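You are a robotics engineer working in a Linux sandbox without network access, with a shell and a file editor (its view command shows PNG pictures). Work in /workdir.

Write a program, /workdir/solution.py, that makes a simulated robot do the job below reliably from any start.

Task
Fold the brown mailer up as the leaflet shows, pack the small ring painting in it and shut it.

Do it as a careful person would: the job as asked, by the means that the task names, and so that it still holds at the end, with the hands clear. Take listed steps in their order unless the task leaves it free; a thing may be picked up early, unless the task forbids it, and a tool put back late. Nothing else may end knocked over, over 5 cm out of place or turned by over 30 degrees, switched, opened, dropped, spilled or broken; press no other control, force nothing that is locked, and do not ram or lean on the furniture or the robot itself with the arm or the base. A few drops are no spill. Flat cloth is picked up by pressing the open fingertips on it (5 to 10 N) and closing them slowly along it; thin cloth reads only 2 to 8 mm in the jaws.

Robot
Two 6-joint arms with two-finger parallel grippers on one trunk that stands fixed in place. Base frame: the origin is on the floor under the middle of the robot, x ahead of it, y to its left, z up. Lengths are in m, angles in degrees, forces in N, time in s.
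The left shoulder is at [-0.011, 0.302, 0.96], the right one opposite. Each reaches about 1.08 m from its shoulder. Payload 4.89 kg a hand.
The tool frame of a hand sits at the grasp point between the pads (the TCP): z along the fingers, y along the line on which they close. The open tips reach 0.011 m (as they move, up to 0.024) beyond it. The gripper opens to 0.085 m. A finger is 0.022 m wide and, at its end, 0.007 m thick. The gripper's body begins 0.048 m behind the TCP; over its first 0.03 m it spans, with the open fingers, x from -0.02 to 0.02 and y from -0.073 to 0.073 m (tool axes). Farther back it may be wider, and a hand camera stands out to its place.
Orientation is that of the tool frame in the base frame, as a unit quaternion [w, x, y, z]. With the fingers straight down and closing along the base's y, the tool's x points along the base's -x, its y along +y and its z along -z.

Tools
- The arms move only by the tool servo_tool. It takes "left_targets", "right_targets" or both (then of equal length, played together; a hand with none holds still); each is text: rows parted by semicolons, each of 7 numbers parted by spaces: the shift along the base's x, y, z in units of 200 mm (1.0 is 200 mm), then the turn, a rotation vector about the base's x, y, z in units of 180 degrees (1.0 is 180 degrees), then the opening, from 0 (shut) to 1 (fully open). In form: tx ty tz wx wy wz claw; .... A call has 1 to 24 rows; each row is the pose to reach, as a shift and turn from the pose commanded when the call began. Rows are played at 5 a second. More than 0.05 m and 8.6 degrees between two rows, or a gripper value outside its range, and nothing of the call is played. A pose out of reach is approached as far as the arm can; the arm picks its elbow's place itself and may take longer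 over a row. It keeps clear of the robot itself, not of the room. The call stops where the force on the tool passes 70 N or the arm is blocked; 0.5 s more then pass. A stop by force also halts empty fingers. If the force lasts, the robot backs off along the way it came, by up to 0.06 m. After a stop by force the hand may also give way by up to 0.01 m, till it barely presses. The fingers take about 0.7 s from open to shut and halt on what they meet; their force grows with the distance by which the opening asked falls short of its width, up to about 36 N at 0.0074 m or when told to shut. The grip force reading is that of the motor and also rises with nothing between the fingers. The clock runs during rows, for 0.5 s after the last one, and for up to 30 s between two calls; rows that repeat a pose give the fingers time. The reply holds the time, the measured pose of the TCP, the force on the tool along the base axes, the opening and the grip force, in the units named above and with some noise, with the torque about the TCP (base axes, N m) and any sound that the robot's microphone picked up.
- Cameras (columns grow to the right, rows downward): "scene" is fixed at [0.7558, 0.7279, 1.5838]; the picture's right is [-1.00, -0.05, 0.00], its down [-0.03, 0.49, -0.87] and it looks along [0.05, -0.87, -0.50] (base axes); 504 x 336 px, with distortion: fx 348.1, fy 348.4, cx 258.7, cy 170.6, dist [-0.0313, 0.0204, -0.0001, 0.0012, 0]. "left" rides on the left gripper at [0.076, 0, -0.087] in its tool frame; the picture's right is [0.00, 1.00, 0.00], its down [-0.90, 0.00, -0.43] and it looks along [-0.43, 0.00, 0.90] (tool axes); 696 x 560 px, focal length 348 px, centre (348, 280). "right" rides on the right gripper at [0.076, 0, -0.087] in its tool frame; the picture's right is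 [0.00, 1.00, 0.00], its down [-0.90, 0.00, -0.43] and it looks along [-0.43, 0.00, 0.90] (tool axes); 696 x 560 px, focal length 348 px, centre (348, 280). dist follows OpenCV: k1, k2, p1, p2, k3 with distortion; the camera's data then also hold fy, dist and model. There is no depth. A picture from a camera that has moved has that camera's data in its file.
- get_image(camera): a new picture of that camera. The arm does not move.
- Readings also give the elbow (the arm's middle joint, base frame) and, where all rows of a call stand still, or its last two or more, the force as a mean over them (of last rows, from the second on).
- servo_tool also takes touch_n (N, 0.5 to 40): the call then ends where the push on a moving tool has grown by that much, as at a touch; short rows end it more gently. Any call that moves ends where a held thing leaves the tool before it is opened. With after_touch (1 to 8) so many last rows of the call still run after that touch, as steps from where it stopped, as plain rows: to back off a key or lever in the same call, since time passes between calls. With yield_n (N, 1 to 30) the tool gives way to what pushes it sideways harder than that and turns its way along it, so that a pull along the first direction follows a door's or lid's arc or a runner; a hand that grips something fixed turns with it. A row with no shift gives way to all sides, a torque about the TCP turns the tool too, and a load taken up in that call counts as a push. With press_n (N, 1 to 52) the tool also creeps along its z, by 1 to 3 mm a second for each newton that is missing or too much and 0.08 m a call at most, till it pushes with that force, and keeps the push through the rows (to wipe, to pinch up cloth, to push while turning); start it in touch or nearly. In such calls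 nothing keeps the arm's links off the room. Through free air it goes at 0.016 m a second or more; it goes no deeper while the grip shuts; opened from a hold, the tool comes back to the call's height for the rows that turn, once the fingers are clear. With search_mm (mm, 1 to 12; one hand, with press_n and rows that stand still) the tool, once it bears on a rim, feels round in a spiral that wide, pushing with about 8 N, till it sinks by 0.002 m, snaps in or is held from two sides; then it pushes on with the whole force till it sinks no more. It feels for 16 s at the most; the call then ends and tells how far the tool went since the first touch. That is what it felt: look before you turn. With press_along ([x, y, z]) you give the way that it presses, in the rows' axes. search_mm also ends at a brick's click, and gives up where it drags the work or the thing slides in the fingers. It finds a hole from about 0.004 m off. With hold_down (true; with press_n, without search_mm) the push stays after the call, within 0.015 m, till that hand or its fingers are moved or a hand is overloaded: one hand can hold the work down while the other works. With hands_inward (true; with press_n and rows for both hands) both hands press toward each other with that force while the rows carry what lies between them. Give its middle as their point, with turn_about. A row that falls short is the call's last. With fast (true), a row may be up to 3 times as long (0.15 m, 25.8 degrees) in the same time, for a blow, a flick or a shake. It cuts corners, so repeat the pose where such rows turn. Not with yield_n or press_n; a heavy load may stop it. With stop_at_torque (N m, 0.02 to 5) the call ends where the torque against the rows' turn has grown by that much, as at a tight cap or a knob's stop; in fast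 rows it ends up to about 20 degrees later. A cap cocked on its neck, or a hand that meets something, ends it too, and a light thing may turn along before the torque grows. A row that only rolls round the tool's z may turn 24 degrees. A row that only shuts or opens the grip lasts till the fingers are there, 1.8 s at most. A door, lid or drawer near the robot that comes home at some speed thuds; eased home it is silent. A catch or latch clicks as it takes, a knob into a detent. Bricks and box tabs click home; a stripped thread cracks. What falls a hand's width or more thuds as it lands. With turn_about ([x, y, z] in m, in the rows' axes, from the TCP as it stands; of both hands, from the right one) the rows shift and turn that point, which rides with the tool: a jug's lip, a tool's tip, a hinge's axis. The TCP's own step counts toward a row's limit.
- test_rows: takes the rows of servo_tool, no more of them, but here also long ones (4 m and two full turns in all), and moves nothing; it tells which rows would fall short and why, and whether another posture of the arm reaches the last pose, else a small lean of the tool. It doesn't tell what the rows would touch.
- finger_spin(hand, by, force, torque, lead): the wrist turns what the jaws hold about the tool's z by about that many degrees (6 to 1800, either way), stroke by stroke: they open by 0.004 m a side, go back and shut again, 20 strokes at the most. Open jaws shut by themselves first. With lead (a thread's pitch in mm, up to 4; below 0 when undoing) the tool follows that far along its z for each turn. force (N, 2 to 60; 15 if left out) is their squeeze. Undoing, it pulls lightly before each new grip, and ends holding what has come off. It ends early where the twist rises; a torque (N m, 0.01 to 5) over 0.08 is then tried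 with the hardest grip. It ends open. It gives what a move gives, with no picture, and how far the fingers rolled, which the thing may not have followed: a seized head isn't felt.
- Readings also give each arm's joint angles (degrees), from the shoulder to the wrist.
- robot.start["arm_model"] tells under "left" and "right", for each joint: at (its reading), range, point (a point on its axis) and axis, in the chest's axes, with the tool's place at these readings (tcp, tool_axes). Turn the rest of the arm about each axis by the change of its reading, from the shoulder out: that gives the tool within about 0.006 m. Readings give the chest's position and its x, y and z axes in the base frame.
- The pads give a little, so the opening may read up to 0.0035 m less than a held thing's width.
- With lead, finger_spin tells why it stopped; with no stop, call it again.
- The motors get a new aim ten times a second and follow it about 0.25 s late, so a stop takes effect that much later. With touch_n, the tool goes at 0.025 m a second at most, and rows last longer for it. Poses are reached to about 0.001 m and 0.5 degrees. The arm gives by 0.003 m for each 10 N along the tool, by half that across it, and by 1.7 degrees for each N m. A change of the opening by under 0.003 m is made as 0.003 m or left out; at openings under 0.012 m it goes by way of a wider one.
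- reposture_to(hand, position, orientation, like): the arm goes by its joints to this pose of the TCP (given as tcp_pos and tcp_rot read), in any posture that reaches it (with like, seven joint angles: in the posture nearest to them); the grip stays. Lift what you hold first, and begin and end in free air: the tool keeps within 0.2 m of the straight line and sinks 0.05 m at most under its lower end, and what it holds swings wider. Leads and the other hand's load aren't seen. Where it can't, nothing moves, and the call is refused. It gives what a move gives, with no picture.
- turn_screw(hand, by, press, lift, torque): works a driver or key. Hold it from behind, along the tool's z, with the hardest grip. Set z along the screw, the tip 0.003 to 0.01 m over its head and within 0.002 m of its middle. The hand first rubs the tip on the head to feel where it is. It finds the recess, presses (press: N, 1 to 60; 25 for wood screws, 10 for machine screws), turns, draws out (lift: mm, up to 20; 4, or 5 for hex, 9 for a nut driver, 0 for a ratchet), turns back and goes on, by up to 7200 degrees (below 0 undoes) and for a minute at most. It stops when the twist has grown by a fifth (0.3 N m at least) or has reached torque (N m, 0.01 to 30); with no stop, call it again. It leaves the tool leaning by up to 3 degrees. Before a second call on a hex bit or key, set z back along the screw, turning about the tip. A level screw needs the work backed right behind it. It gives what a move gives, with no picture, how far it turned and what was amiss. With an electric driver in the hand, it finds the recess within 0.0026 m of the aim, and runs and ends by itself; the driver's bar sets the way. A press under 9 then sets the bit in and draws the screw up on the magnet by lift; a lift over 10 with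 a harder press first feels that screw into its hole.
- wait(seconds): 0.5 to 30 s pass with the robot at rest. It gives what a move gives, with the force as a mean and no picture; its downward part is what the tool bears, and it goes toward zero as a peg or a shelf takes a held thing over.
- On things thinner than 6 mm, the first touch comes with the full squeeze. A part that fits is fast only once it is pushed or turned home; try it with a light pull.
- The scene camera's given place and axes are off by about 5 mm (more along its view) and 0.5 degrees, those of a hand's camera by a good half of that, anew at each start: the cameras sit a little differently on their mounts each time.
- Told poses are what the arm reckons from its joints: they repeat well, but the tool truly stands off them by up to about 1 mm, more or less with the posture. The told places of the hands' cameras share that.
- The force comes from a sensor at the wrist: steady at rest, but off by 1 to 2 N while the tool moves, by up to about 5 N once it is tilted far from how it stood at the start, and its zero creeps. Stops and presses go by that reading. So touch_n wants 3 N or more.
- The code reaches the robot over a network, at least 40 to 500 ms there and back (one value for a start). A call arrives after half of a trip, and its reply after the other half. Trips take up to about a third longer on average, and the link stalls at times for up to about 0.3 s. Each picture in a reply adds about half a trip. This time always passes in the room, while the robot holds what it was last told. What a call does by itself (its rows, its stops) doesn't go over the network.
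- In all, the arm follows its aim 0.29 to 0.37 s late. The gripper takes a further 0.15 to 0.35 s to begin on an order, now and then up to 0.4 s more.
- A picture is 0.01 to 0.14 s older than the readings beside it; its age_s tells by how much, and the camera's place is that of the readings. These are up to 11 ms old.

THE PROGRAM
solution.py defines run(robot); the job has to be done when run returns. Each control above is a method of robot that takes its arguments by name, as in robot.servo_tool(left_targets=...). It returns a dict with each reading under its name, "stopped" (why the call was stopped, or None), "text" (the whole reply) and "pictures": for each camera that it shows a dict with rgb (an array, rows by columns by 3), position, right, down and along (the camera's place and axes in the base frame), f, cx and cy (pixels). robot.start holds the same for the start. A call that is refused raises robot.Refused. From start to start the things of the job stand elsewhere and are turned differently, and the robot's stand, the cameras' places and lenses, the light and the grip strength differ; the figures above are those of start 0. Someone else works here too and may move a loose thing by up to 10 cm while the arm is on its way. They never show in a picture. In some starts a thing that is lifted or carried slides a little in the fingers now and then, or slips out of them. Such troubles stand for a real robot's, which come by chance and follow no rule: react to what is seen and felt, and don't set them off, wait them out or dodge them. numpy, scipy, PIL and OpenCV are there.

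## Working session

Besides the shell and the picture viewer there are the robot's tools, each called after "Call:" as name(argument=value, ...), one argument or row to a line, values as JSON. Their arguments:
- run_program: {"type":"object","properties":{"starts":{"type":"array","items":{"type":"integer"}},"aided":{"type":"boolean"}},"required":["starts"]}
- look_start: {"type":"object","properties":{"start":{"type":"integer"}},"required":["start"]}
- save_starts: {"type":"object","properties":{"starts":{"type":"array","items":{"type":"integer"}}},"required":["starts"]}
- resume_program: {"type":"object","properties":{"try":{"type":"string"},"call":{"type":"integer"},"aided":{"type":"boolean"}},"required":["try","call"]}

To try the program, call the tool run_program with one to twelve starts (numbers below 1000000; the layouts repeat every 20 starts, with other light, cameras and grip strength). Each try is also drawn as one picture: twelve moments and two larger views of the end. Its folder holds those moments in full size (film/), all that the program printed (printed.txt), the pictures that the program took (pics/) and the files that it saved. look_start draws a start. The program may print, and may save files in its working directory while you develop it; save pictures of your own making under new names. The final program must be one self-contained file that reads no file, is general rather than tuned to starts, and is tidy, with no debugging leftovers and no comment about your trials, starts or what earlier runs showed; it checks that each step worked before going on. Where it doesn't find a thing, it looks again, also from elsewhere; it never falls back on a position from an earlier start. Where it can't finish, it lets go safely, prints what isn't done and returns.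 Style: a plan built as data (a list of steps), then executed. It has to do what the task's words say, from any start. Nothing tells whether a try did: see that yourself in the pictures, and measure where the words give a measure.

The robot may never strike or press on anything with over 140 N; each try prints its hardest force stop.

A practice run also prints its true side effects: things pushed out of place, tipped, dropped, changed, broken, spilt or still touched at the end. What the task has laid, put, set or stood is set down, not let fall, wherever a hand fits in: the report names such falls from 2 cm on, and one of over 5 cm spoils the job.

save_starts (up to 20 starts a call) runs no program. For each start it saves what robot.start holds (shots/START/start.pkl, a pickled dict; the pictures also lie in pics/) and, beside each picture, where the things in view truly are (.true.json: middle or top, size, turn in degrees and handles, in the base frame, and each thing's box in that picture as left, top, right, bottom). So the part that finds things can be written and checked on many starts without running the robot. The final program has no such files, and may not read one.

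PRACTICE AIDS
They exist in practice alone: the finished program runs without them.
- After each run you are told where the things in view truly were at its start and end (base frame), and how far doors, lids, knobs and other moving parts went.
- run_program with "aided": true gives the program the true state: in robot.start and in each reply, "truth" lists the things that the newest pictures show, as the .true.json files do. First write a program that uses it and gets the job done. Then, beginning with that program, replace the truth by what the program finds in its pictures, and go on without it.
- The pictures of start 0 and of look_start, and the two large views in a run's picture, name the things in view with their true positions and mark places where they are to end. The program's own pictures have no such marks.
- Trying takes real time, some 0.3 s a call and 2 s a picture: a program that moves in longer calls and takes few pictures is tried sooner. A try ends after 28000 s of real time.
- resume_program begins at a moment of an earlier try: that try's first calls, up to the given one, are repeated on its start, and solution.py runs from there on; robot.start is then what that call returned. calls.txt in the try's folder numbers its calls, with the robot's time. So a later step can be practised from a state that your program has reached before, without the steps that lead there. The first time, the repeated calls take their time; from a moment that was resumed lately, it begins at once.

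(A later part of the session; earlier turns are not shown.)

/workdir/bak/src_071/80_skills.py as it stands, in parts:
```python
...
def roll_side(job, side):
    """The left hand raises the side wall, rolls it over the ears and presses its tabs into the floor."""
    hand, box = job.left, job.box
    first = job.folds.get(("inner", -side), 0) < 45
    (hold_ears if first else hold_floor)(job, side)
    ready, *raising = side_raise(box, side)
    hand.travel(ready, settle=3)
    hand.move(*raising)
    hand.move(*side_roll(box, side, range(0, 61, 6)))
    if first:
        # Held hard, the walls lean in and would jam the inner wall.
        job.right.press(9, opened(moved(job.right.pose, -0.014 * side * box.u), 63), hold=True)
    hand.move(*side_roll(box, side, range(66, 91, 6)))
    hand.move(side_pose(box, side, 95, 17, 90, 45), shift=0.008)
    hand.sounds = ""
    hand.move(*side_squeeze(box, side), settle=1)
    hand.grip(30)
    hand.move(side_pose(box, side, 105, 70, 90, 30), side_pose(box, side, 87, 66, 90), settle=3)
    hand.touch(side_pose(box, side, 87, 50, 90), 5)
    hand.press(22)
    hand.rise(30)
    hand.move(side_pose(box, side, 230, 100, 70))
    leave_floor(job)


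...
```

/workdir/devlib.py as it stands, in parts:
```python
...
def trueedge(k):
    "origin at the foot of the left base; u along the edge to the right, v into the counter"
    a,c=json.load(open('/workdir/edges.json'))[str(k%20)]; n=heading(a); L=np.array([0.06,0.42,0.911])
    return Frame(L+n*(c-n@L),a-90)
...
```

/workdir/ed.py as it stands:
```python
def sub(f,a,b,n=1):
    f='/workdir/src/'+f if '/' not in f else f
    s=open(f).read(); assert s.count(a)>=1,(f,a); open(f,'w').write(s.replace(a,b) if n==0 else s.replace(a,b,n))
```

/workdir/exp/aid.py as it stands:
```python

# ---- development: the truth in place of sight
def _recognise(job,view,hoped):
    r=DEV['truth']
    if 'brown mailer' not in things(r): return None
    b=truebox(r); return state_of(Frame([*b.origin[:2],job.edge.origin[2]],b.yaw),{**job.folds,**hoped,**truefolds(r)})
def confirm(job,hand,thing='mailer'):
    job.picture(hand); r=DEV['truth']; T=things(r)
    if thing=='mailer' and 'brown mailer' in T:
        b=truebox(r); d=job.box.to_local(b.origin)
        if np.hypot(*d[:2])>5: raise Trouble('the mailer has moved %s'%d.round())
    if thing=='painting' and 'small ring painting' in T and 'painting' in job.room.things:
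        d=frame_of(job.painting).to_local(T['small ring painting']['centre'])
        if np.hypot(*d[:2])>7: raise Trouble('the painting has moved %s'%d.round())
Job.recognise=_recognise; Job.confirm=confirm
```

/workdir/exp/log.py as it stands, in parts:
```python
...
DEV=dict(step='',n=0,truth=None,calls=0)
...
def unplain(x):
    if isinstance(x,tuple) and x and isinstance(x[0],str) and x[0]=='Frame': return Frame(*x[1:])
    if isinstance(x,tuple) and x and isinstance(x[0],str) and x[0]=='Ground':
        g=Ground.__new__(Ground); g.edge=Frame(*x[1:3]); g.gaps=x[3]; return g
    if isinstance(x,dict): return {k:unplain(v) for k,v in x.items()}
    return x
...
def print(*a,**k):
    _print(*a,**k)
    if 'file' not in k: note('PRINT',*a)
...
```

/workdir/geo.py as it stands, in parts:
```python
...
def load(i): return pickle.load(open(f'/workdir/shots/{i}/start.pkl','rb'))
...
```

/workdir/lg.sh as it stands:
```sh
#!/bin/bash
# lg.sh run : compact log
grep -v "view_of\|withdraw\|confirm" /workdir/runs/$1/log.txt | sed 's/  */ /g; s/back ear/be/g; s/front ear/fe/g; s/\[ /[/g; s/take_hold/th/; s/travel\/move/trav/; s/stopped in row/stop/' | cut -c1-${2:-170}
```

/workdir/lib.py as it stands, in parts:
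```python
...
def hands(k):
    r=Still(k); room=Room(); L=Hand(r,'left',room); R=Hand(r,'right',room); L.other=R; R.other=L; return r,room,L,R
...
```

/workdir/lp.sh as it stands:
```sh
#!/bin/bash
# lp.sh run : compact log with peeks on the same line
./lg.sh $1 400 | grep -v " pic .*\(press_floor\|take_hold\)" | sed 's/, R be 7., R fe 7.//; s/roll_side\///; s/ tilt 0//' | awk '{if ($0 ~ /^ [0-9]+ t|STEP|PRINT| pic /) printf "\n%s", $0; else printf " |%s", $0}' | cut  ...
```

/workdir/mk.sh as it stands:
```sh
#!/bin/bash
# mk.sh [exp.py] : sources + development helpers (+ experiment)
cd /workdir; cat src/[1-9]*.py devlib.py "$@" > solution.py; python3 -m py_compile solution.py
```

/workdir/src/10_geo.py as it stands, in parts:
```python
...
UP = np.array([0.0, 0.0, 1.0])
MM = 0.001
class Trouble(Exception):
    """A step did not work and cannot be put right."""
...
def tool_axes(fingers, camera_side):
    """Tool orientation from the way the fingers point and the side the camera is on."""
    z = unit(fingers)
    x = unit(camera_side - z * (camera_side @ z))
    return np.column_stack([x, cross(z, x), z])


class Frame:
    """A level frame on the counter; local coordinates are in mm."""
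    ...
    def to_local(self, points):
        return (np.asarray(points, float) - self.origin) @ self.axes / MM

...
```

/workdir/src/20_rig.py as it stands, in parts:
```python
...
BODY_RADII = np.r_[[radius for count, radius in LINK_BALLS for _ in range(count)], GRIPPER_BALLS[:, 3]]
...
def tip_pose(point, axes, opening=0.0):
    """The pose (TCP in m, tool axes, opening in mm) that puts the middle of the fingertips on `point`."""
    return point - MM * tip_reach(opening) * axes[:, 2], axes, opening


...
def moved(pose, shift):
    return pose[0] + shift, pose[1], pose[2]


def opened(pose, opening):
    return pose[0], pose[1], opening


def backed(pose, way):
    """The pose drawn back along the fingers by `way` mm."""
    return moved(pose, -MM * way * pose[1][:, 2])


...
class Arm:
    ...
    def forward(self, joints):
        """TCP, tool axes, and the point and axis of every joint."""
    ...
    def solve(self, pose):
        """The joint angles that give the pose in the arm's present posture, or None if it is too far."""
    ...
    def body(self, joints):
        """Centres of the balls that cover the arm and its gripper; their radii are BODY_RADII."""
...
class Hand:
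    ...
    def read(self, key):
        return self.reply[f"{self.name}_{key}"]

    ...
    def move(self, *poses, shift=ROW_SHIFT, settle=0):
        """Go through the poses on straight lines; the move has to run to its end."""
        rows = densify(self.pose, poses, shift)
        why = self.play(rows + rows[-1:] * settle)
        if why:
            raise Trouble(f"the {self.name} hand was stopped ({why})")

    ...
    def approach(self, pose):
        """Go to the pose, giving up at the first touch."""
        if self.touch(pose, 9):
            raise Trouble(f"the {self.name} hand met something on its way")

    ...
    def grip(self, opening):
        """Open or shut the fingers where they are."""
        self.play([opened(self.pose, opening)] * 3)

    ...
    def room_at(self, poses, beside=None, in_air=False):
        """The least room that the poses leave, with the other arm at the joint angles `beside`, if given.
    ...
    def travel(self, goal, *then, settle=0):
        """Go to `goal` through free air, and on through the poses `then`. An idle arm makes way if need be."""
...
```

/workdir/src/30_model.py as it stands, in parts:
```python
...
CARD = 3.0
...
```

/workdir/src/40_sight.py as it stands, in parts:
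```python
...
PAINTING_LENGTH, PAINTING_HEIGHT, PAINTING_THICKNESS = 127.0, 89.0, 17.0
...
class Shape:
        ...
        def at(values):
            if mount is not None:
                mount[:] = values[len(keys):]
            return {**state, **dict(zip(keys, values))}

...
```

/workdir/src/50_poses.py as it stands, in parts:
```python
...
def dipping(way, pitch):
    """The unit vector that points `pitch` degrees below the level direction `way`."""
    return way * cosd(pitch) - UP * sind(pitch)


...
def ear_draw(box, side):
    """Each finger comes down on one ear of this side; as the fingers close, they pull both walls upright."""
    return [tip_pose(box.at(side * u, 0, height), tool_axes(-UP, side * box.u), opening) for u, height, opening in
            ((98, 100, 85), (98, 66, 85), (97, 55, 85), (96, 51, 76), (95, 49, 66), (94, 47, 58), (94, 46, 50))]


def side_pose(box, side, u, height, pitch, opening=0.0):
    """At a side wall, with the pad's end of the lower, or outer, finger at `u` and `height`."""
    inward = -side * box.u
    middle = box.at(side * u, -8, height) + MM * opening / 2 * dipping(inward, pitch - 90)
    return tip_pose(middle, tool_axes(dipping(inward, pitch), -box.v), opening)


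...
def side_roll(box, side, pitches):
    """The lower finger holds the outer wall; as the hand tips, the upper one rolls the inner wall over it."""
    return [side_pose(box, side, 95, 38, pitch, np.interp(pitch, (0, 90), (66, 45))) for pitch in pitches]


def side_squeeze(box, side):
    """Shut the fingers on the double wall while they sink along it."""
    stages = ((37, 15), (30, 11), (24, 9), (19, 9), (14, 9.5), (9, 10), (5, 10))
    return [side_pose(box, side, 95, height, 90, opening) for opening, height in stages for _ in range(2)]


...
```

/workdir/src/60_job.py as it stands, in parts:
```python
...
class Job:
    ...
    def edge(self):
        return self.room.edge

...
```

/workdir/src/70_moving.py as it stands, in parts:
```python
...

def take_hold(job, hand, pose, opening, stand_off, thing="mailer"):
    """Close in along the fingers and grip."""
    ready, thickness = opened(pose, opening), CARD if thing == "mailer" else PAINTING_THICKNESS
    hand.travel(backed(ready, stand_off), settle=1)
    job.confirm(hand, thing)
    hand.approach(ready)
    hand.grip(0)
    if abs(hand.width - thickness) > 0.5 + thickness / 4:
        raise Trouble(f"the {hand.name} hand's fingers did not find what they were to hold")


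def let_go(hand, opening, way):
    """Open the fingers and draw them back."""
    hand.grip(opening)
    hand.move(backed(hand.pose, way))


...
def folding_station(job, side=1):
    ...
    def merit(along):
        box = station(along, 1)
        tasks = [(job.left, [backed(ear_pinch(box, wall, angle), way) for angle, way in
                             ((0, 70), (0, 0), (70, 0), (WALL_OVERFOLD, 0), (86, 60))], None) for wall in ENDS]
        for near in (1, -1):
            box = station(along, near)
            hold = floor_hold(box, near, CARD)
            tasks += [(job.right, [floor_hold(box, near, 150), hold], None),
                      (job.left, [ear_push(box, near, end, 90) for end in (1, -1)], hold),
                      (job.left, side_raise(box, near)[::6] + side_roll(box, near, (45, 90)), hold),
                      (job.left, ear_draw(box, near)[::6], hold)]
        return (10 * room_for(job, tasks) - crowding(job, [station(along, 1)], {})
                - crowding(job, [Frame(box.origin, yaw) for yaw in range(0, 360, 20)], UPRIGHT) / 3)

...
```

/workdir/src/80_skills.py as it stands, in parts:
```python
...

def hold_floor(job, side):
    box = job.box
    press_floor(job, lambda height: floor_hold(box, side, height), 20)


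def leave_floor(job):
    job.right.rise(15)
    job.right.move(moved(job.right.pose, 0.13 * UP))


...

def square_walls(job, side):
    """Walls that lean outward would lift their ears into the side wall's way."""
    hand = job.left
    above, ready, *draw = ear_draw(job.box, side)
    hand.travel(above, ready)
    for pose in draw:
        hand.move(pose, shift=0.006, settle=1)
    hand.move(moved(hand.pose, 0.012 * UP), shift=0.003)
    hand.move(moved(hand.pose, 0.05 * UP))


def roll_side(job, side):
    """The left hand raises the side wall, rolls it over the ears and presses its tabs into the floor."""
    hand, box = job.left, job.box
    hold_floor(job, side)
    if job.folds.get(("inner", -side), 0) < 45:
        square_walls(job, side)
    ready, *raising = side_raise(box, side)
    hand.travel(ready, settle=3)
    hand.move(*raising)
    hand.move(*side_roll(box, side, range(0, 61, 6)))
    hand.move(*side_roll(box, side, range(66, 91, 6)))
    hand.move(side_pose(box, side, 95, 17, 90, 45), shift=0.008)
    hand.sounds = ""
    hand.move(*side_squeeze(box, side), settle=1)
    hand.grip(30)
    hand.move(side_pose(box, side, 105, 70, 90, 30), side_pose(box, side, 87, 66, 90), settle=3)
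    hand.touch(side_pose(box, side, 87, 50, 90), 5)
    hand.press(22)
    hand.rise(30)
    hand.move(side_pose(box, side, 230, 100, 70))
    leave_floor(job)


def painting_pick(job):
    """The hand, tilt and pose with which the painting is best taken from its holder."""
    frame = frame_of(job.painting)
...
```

```bash
cd /workdir && grep "pic .* look\|STEP" runs/081_start10/log.txt | cut -c1-170; ./lp.sh 081_start10 200 | awk '/STEP 6/,0' | sed 's/, R be 8., R fe 8.//'
```

```text
STEP 2 fold the front wall up calls 25
 pic 9 right look  ([0.688, -0.296, 0.913], 135.0, 0) 
 pic 11 right look front 82, R outer -2 ([0.69, -0.296, 0.913], 137.0, 0) 
STEP 3 fold the back wall up calls 47
 pic 13 right look back 80, front 81, R outer -2 ([0.69, -0.299, 0.913], 136.0, 0) 
STEP 4 fold the first two ears in calls 58
 pic 15 right look back 76, front 78, R back ear 83, R front ear 81, R outer -2 ([0.69, -0.299, 0.912], 136.0, 0) 
STEP 5 fold the other two ears in calls 78
 pic 17 right look back 70, front 78, R back ear 82, R front ear 80 ([0.687, -0.298, 0.912], -45.0, 0) 
 pic 19 right look back 73, front 78, L back ear 80, L front ear 82, R back ear 82, R front ear 80 ([0.688, -0.298, 0.912], -45.0, 0) 
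STEP 6 roll the first side wall over and lock it calls 109
 pic 21 right look back 80, front 82, L back ear 80, L front ear 82, L inner 68, L outer 52, L top 31, R back ear 82, R front ear 80 ([0.687, -0.296, 0.912], -45.0, 0) 
STEP 6 roll the first side wall over and lock it calls 109
 110 t264 r press_floor/trav [17.1 -2.1 190.6] w0.0 [-0.3 0.8 0.3] 
 111 t266 r press_floor/trav [37.6 -10.4 149.6] w0.0 [-1. 1.1 0.4] 
 113 t268 r hold_floor/press_floor/move [37.4 -10.8 75. ] w0.0 [-0.8 1. 0.6]  | back 73, front 78, L fe 82 box [0.1 -0. ] 0.0 
 115 t272 r press_floor/approach/touch [37.4 -10.5 13.8] w0.0 [-0.6 1. 1. ] 
 116 t273 r hold_floor/press_floor/touch [37.4 -10.5 6.4] w0.0 [-0.4 1.2 1.9] stop 1 (righ:  | back 73, front 78, L fe 82 box [0.1 -0. ] 0.0 
 118 t275 r hold_floor/press_floor/press [37.5 -10.5 5.9] w0.0 [-2.9 -0.9 16.6]  | back 73, front 78, L fe 82 box [0.1 -0. ] 0.0 
 120 t280 l square_walls/trav [-97.4 0.3 65.7] w85.2 [0.1 -0.1 0.4]  | back 73, front 78, L be 80, L fe 82 box [0.1 -0. ] 0.0 
 122 t282 l square_walls/move [-96.2 0.7 56.1] w85.7 [-0.3 -0.8 3.1]  | back 76, front 78, L be 81, L fe 82 box [0.1 -0. ] 0.0 
 124 t284 l square_walls/move [-95.3 0.3 53.4] w74.4 [0.2 -0.2 5. ]  | back 83, front 84, L be 82, L fe 83 box [0.1 -0. ] 0.0 
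 126 t286 l square_walls/move [-94.5 0.9 50.6] w63.6 [-1.3 -0.2 5. ]  | back 88, front 90, L be 84, L fe 84, lid -2 box [0.1 -0. ] 0.0 
 128 t288 l square_walls/move [-93.4 1.2 50.6] w58.3 [-1.2 -0.1 7.1]  | back 88, front 90, L be 85, L fe 86, lid -2 box [0.1 -0. ] 0.0 
 130 t290 l square_walls/move [-93.2 -0.3 49.1] w48.7 [1.8 -2. 7.6]  | back 88, front 92, L be 84, L fe 86 box [0.1 -0. ] 0.0 
 132 t292 l square_walls/move [-93.4 1.5 57.1] w48.5 [0.3 -0.1 -0.9]  | back 80, front 82, L be 80, L fe 82 box [0.2 0.1] 0.1 
 134 t294 l square_walls/move [-92.7 0.7 106.8] w48.5 [0.1 0.1 -0.6]  | back 80, front 82, L be 80, L fe 82 box [0.2 0.1] 0.1 
 136 t299 l trav [-229.9 -7.2 15.1] w0.0 [-0.3 -0.3 2.4]  | back 80, front 82, L fe 82 box [0.4 0.3] -0.0 
 138 t301 l trav [-229. -7.5 -20.5] w0.0 [-0.7 0.1 2.4]  | back 80, front 82, L fe 82 box [0.4 0.3] -0.0 
 140 t306 l move [-98.5 -7.2 70.6] w66.5 [-3.2 -0.2 0.1]  | back 77, front 80, L be 89, L fe 89, L outer 89 box [0.4 0.3] -0.0 
 142 t310 l move [-72.3 -7.3 51.9] w53.5 [-0.8 0.5 2.7]  | back 78, front 80, L be 102, L fe 102, L inner 14, L outer 92, L top 63 box [0.5 0.1] -0.1 
 144 t312 l move [-71.8 -6.9 39.5] w45.1 [-0.3 -0.1 3.4]  | back 78, front 80, L be 98, L fe 98, L inner 67, L outer 92, L top 50 box [0.6 0.3] -0.1 
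 146 t313 l move [-72.1 -7.1 17.3] w45.6 [-0.6 0.1 2.2]  | back 78, front 80, L be 90, L fe 89, L inner 81, L outer 88, L top 51 box [0.6 0.3] -0.1 
 148 t318 l move [-91.4 -6.7 6.3] w10.3 [7.2 0.1 -0.3]  | back 82, front 82, L be 90, L fe 90, L inner 122, L outer 90, L top 56 box [-2.2 0.6] 0.1 tilt 1 
 150 t320 l grip [-92.1 -7.2 10.8] w30.5 [3.2 0.3 -4.4]  | back 82, front 82, L be 90, L fe 90, L inner 118, L outer 90, L top 48 box [-2.1 0.7] 0.0 
 152 t323 l move [-86. -7.3 66. ] w0.0 [-0.3 -0.3 0.5]  | back 80, front 82, L be 80, L fe 82, L inner 76, L outer 53, L top 34 box [-2.1 0.7] 0.0 
 154 t324 l touch [-86.9 -7.2 61.5] w0.0 [-0.2 0.2 1.2] stop 1 (left:  | back 80, front 82, L be 80, L fe 82, L inner 82, L outer 51, L top 34 box [-1.9 0.8] 0.1 
 156 t327 l press [-84.7 -7.4 59.5] w0.0 [1.7 0.1 16.6]  | back 81, front 82, L be 83, L fe 82, L inner 86, L outer 54, L top 31 box [-1.8 0.7] 0.0 
 158 t328 l rise/move [-86.3 -7.1 77.5] w0.0 [0.1 0.4 -0.4]  | back 80, front 82, L be 80, L fe 82, L inner 68, L outer 52, L top 31 box [-1.8 0.7] 0.0 
 160 t331 l move [-230.1 -7.7 100.1] w0.0 [0.4 0.2 0.3]  | back 80, front 82, L be 80, L fe 82, L inner 68, L top 31 box [-1.7 0.8] -0.1 
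 162 t333 r leave_floor/rise/move [37.8 -10.4 11.9] w0.0 [-1. 1. 0.1]  | back 80, front 82, L be 80, L fe 82, L inner 68, L top 31 box [-1.5 0.6] 0.1 
 164 t334 r leave_floor/move [37.5 -11. 143.2] w0.0 [-0.6 0.8 -0.1]  | back 80, front 82, L be 80, L fe 82, L inner 68, L outer 52, L top 31 box [-1.6 0.6] 0.1 
 pic 21 right look back 80, front 82, L be 80, L fe 82, L inner 68, L outer 52, L top 31 ([0.687, -0.296, 0.912], -45.0, 0) 
PRINT roll the first side wall over and lock it: not folded: [('outer', -1), ('top', -1), ('inner', -1)]
PRINT Not done: roll the first side wall over and lock it; roll the other side wall over and lock it; stand the painting in the box; lay the painting flat; fold one wing of the lid in; fold the other 
```

```bash
cd /workdir && python3 - <<'E'
from ed import sub
sub('50_poses.py','''(95, 49, 66), (94, 47, 58), (94, 46, 50))]
''','''(95, 49, 66), (94, 47, 58))]


def ear_clamp(box, side):
    """The tips of both ears of this side between the pads; held so, the ears keep both walls as they stand."""
    return tip_pose(box.at(side * 93, 6, 12), tool_axes(dipping(box.v, 65), box.v))
''')
s=open('src/80_skills.py').read(); a=s.index('def square_walls'); b=s.index('def roll_side')
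s=s[:a]+'''def hold_walls(job, side):
    """Walls that lean outward would lift their ears into the side wall's way.

    So the left hand draws the walls upright by the near ears, and the right hand clamps the far ones.
    """
    hand, clamp = job.left, ear_clamp(job.box, -side)
    above, ready, *draw = ear_draw(job.box, side)
    job.right.travel(backed(opened(clamp, 36), 70))
    hand.travel(above, settle=1)
    job.confirm(job.right)
    hand.approach(ready)
    for pose in draw:
        hand.move(pose, shift=0.006, settle=1)
    take_hold(job, job.right, clamp, 36, 70)
    hand.move(moved(hand.pose, 0.06 * UP))


'''+s[b:]
open('src/80_skills.py','w').write(s)
sub('80_skills.py','''    hold_floor(job, side)
    if job.folds.get(("inner", -side), 0) < 45:
        square_walls(job, side)
''','''    first = job.folds.get(("inner", -side), 0) < 45
    (hold_walls if first else hold_floor)(job, side)
''')
sub('80_skills.py','''    hand.move(side_pose(box, side, 230, 100, 70))
    leave_floor(job)
''','''    hand.move(side_pose(box, side, 230, 100, 70))
    if first:
        let_go(job.right, 30, 90)
    else:
        leave_floor(job)
''')
sub('70_moving.py',''',
                      (job.left, ear_draw(box, near)[::6], hold)]
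''',''']
        clamp = ear_clamp(box, 1)
        tasks += [(job.right, [backed(clamp, 70), clamp], None),
                  (job.left, ear_draw(box, -1)[::5] + side_roll(box, -1, [90]), clamp)]
''')
E
cat > /tmp/a.py <<'E'
from lib import *
r,room,L,R=hands(10); room.edge=trueedge(10)
for u in (-50,20,70):
  box=Frame(room.edge.at(u,70),room.edge.yaw+90)
  for c in (1,-1):
    p=tip_pose(box.at(93, 6, 12), tool_axes(dipping(box.v, 65), c*box.v)); print(u,c,R.arm.solve(p).round(),R.room_at([p,backed(p,70)],L.arm.solve(ear_draw(box,-1)[-1])),R.room_at([p,backed(p,70)],L.arm.solve(side_roll(box,-1,[90])[0])))
E
./py /tmp/a.py
cat > exp/x.py <<'E'
TRIES=1
DEV.update(resume=('081_start10',6),stop=7,peek=('roll_side',),cams=('right','left'))
E
./mk.sh exp/log.py exp/aid.py exp/x.py
```

```text
-50 1 [ -5.  33.  85. 135.  71. 133.] 27.71855513069663 2.7792486878828058
-50 -1 [ -5.  33.  85. 135.  71. -47.] 27.775238693251552 2.8344623245766556
20 1 [-10.  26.  95. 137.  70. 128.] 25.849966465502433 2.7800779745282256
20 -1 [-10.  26.  95. 136.  70. -52.] 25.906291311924647 2.835292283270121
70 1 [-13.  21. 102. 137.  69. 124.] 24.16520060287796 2.780928624697424
70 -1 [-14.  21. 102. 137.  69. -56.] 24.222129676522883 2.8361434019760807
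```

```bash
cd /workdir && cat > /tmp/a.py <<'E'
from lib import *
r,room,L,R=hands(10); room.edge=trueedge(10)
for u in (-50,70):
  box=Frame(room.edge.at(u,70),room.edge.yaw+90)
  for pitch in (65,58,50):
    c=1; p=tip_pose(box.at(93, 6, 12), tool_axes(dipping(box.v, pitch), c*box.v)); 
    g=distance.cdist(R.arm.body(R.arm.solve(p)),L.arm.body(L.arm.solve(side_roll(box,-1,[90])[0])))/MM-BODY_RADII[:,None]-BODY_RADII
    print(u,pitch,R.arm.solve(p).round(),g.min().round(),np.unravel_index(g.argmin(),g.shape),R.room_at([p,backed(p,70)],L.arm.solve(ear_draw(box,-1)[-1])),R.room_at([p,backed(p,70)],L.arm.solve(side_roll(box,-1,[90])[0])),R.room_at([p],L.arm.solve(side_pose(box,-1,87,60,90))))
E
./py /tmp/a.py
```

```text
-50 65 [ -5.  33.  85. 135.  71. 133.] 41.0 (np.int64(26), np.int64(26)) 27.71855513069663 2.7792486878828058 14.506569645128216
-50 58 [ -7.  32.  90. 143.  65. 133.] 45.0 (np.int64(26), np.int64(26)) 30.725268960999706 5.096823336021259 16.86850299441962
-50 50 [ -9.  32.  95. 154.  59. 134.] 52.0 (np.int64(26), np.int64(26)) 27.275302343750703 8.404876950938956 20.22422541927805
70 65 [-13.  21. 102. 137.  69. 124.] 41.0 (np.int64(26), np.int64(26)) 24.16520060287796 2.780928624697424 12.603737937256327
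70 58 [-16.  21. 106. 144.  62. 123.] 45.0 (np.int64(26), np.int64(26)) 30.726886991121425 5.098183434949725 16.797462144335086
70 50 [-19.  21. 111. 153.  55. 123.] 52.0 (np.int64(26), np.int64(26)) 27.277490316301673 8.405822012193177 20.225010521014163
```

```bash
cd /workdir && python3 - <<'E'
from ed import sub
sub('50_poses.py','tip_pose(box.at(side * 93, 6, 12), tool_axes(dipping(box.v, 65), box.v))','tip_pose(box.at(side * 93, 8, 13), tool_axes(dipping(box.v, 58), box.v))')
sub('70_moving.py','ear_draw(box, -1)[::5] + side_roll(box, -1, [90]), clamp','ear_draw(box, -1)[::5] + side_squeeze(box, -1)[:1], clamp')
E
./mk.sh exp/log.py exp/aid.py exp/x.py
```

```text
(no output)
```

Call:
resume_program(
  try="081_start10",
  call=109,
  aided=true,
)

```text
start 10: the program ran to its end; ended at 341 s after 79 calls; force stops 0; side effects: none; picture: runs/082_start10/film.png
truly, at the start (base frame, m): brown mailer middle [0.827, -0.442, 0.913], turned 135.0 degrees; small ring painting middle [1.006, -0.042, 0.967], turned -121.0 degrees; brown mailer inside top [0.824, -0.445, 0.914], turned 135.0 degrees; brown mailer right lid wing middle [0.631, -0.496, 0.913], turned to 0.0 degrees (shut 90.0, open 0.0); brown mailer right back ear middle [0.683, -0.421, 0.913], turned to -0.0 degrees (shut 90.0, open 0.0); brown mailer right inner wall middle [0.7, -0.316, 0.913], turned to 0.0 degrees (shut 90.0, open 0.0); brown mailer right wall top middle [0.721, -0.337, 0.913], turned to -0.0 degrees (shut 90.0, open 0.0); brown mailer right outer wall middle [0.742, -0.358, 0.913], turned to -0.0 degrees (shut 90.0, open 0.0); brown mailer lid middle [0.704, -0.566, 0.913], turned to 0.0 degrees (shut 90.0, open 0.0); brown mailer tuck flap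 middle [0.646, -0.625, 0.912], turned to 0.0 degrees (shut 90.0, open 0.0); brown mailer back wall middle [0.765, -0.505, 0.913], turned to -0.1 degrees (shut 90.0, open 0.0); brown mailer right front ear middle [0.806, -0.298, 0.913], turned to -0.0 degrees (shut 90.0, open 0.0); brown mailer left lid wing middle [0.775, -0.639, 0.913], turned to 0.0 degrees (shut 90.0, open 0.0); grey wiping cloth middle [0.483, -0.763, 0.912], its own corners [[0.277, -0.78, 0.912], [0.491, -0.963, 0.912], [0.679, -0.75, 0.912], [0.465, -0.567, 0.912]], 100% lying open
truly, at the end (base frame, m): brown mailer middle [0.691, -0.301, 0.912], turned -45.0 degrees; small ring painting middle [1.006, -0.042, 0.967], turned -121.0 degrees; brown mailer inside top [0.693, -0.298, 0.914], turned -45.0 degrees; brown mailer left lid wing middle [0.667, -0.182, 1.027], turned to -0.4 degrees (shut 90.0, open 0.0); brown mailer left wall top middle [0.627, -0.237, 0.966], turned to 88.7 degrees (shut 90.0, open 0.0); brown mailer left outer wall middle [0.624, -0.235, 0.939], turned to 89.5 degrees (shut 90.0, open 0.0); brown mailer tuck flap middle [0.742, -0.25, 1.108], turned to 0.0 degrees (shut 90.0, open 0.0); brown mailer lid middle [0.738, -0.253, 1.025], turned to -1.3 degrees (shut 90.0, open 0.0); brown mailer front wall middle [0.647, -0.345, 0.939], turned to 88.6 degrees (shut 90.0, open 0.0); brown mailer back wall middle [0.735, -0.257, 0.939], turned to 87.7 degrees (shut 90.0, open 0.0); brown mailer right lid wing middle [0.81, -0.325, 1.027], turned to 0.0 degrees (shut 90.0, open 0.0); brown mailer right front ear middle [0.732, -0.393, 0.938], turned to 80.8 degrees (shut 90.0, open 0.0); brown mailer right back ear middle [0.782, -0.342, 0.939], turned to 82.8 degrees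 (shut 90.0, open 0.0); brown mailer right outer wall middle [0.775, -0.386, 0.913], turned to 0.2 degrees (shut 90.0, open 0.0); brown mailer right wall top middle [0.796, -0.407, 0.913], turned to -0.1 degrees (shut 90.0, open 0.0); brown mailer right inner wall middle [0.817, -0.428, 0.913], turned to -0.2 degrees (shut 90.0, open 0.0)
truly, parts that move: brown mailer right lid wing turns from 90 (shut) to 0 (open) degrees: 0 at the start, 0 to 0 on the way, 0 at the end; brown mailer right back ear turns from 90 (shut) to 0 (open) degrees: -0 at the start, -9.3 to 142 on the way, 82.8 at the end; brown mailer right inner wall turns from 90 (shut) to 0 (open) degrees: 0 at the start, -0.5 to 0 on the way, -0.2 at the end; brown mailer right wall top turns from 90 (shut) to 0 (open) degrees: -0 at the start, -0.9 to 0.1 on the way, -0.1 at the end; brown mailer right outer wall turns from 90 (shut) to 0 (open) degrees: -0 at the start, -2.3 to 0.4 on the way, 0.2 at the end; brown mailer lid turns from 90 (shut) to 0 (open) degrees: 0 at the start, -1.5 to 0.2 on the way, -1.3 at the end; brown mailer tuck flap turns from 90 (shut) to 0 (open) degrees: 0 at the start, 0 to 0 on the way, 0 at the end; brown mailer back wall turns from 90 (shut) to 0 (open) degrees: -0.1 at the start, -0.1 to 141.9 on the way, 87.7 at the end
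The mailer is folded, packed and shut.
```

```bash
cd /workdir && ./lp.sh 082_start10 200 | awk '/STEP 6/,0' | sed 's/, R be 8., R fe 8.//'
```

```text
STEP 6 roll the first side wall over and lock it calls 110
 111 t264 r hold_walls/trav [92.4 -30. 72.5] w36.0 [0.6 2.1 -1. ]  | back 73, front 78, L fe 82 box [0.1 -0. ] 0.0 
 114 t268 l hold_walls/trav [-97.1 1. 99.4] w85.2 [-0.1 -0.1 0. ]  | front 78, L be 80, L fe 82 box [0. -0.2] 0.0 
 118 t272 l hold_walls/approach/touch [-96.7 1.1 65.7] w85.2 [0.4 0.2 -0.1]  | back 73, front 78, L be 80, L fe 82 box [0.1 -0. ] 0.0 
 121 t274 l hold_walls/move [-95.7 1. 56.1] w85.7 [-0.4 -0.6 2.6]  | back 74, front 78, L be 82, L fe 82 box [-0.1 -0.2] 0.1 tilt 1 
 124 t275 l hold_walls/move [-95.3 0.8 52.2] w76.8 [-1.1 -0.4 3.4]  | back 81, front 81, L be 88, L fe 90 box [-0.8 -0. ] -0.0 tilt 6 
 127 t278 l hold_walls/move [-94.2 0.9 49.7] w64.1 [-1. 0.3 4.5]  | back 88, front 88, L be 88, L fe 90 box [-0.4 -0.2] 0.1 tilt 5 
 130 t280 l hold_walls/move [-93.5 1.5 48.9] w58.8 [-1.8 0.1 6.1]  | back 89, front 90, L be 90, L fe 90 box [-0.4 -0.2] 0.1 tilt 6 
 133 t282 r th/trav [92.4 -30.7 72.8] w36.0 [0.7 1.8 -0.7] 
 135 t286 r th/approach/touch [92.2 7. 13.7] w36.0 [0.4 1.3 -0.1] 
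 136 t288 r hold_walls/th/grip [91.1 8.1 11.6] w3.1 [-1.8 1.7 -0.4]  | front 90, L be 82, L fe 82, R outer -2 box [0.9 0.4] 0.1 tilt 1 
 139 t290 l hold_walls/move [-92.9 0.6 106.1] w58.3 [0.1 0.1 -0.1]  | back 89, front 90, L be 80, L fe 81, R be 90, R fe 90, R outer -2 box [3.3 -0.2] 0.1 
 142 t295 l trav [-228.8 -7.3 14.6] w0.0 [-0.8 -0.1 2.2]  | back 89, front 90, L fe 81, R be 90, R fe 90, R outer -2 box [3.3 -0.2] 0.1 
 145 t298 l trav [-229. -7.2 -19.9] w0.0 [-0.8 -0.2 2.2]  | back 89, front 90, L fe 81, R be 90, R fe 90, R outer -2 box [3.3 -0.2] 0.1 
 148 t304 l move [-98.2 -7.4 71. ] w66.5 [-2.9 -0.9 1.4]  | back 88, front 89, L be 89, L fe 89, L inner 2, L outer 81, L top 2, R be 90, R fe 90 box [3.9 -0.2] -0.1 tilt 1 
 151 t308 l move [-71.6 -7.5 51.7] w51.1 [-0.5 0.5 2.1]  | back 88, front 89, L be 90, L fe 90, L inner 12, L outer 90, L top 68, R be 91, R fe 91 box [4.5 -1. ] 0.2 tilt 1 
 154 t310 l move [-71. -7.2 38.4] w45.6 [1.9 0.5 2.7]  | back 88, front 89, L be 90, L fe 90, L inner 15, L outer 90, L top 99, R be 90, R fe 90 box [3.2 -0.9] 0.2 tilt 1 
 157 t312 l move [-71.2 -7.5 17.8] w45.6 [0.8 0. 2.6]  | back 88, front 89, L be 90, L fe 90, L inner 38, L outer 90, L top 100, R be 90, R fe 90 box [3.7 -0.9] 0.2 tilt 1 
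 160 t317 l move [-89.8 -7. 11.7] w9.1 [7.8 0.3 3.6]  | front 88, L be 90, L fe 90, L inner 108, L outer 90, L top 72 box [0. -0.2] 0.0 tilt 1 
 163 t321 l grip [-89.5 -6.7 12.3] w30.5 [1.3 0.1 0.4]  | back 88, front 88, L be 90, L fe 90, L inner 102, L outer 90, L top 77, R be 90, R fe 90 box [3.3 -0.2] 0.1 
 166 t323 l move [-86.9 -7.3 66.2] w0.0 [-0.1 -0.1 0.1]  | back 88, front 88, L be 90, L fe 90, L inner 101, L outer 90, L top 78, R be 90, R fe 90 box [3.3 -0.2] 0.1 
 169 t325 l touch [-86.9 -7.1 56.8] w0.0 [0. -0.3 1.4] heard:click, click stop 1 (left:  | back 88, front 88, L be 90, L fe 90, L inner 98, L outer 90, L top 81, R be 90, R fe 90 box [4. -0.3] -0.0 ti
 172 t328 l press [-86.1 -7.3 55.5] w0.0 [-0.1 -0.1 16.9]  | back 88, front 89, L be 90, L fe 90, L inner 91, L outer 90, L top 90, R be 90, R fe 90 box [4. -0.6] -0.1 tilt 1 
 175 t330 l rise/move [-86.6 -7.6 72.9] w0.0 [-0.1 -0.3 0.1]  | back 88, front 89, L be 90, L fe 90, L inner 90, L outer 90, L top 89, R be 90, R fe 90 box [4.2 -0.2] 0.1 tilt 1 
 178 t332 l move [-230. -7.5 100.6] w0.0 [-0.3 -0. -0.4]  | back 88, front 89, L inner 90, L outer 90, L top 89, R be 90, R fe 90 box [4.3 -0.6] -0.0 tilt 1 
 181 t334 r let_go/grip [93. 7.1 12.4] w30.0 [0.3 1.6 -1. ]  | back 88, front 89, L inner 90, L outer 90, L top 89 box [4.2 -0.4] -0.1 
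 184 t336 r let_go/move [92.7 -40.7 88.8] w30.0 [0.8 1.8 -1.1]  | back 88, front 89, L outer 90, L top 89 box [4.2 -0.4] -0.1 
 pic 22 right look back 88, front 89, L be 90, L fe 90, L inner 90, L outer 90, L top 89 ([0.691, -0.301, 0.912], -45.0, 0) 
STEP 7 roll the other side wall over and lock it calls 188
STEP 8 stand the painting in the box calls 188
STEP 9 lay the painting flat calls 188
STEP 10 fold one wing of the lid in calls 188
STEP 11 fold the other wing in calls 188
STEP 12 fold the flap calls 188
STEP 13 shut the lid calls 188
PRINT The mailer is folded, packed and shut.
```

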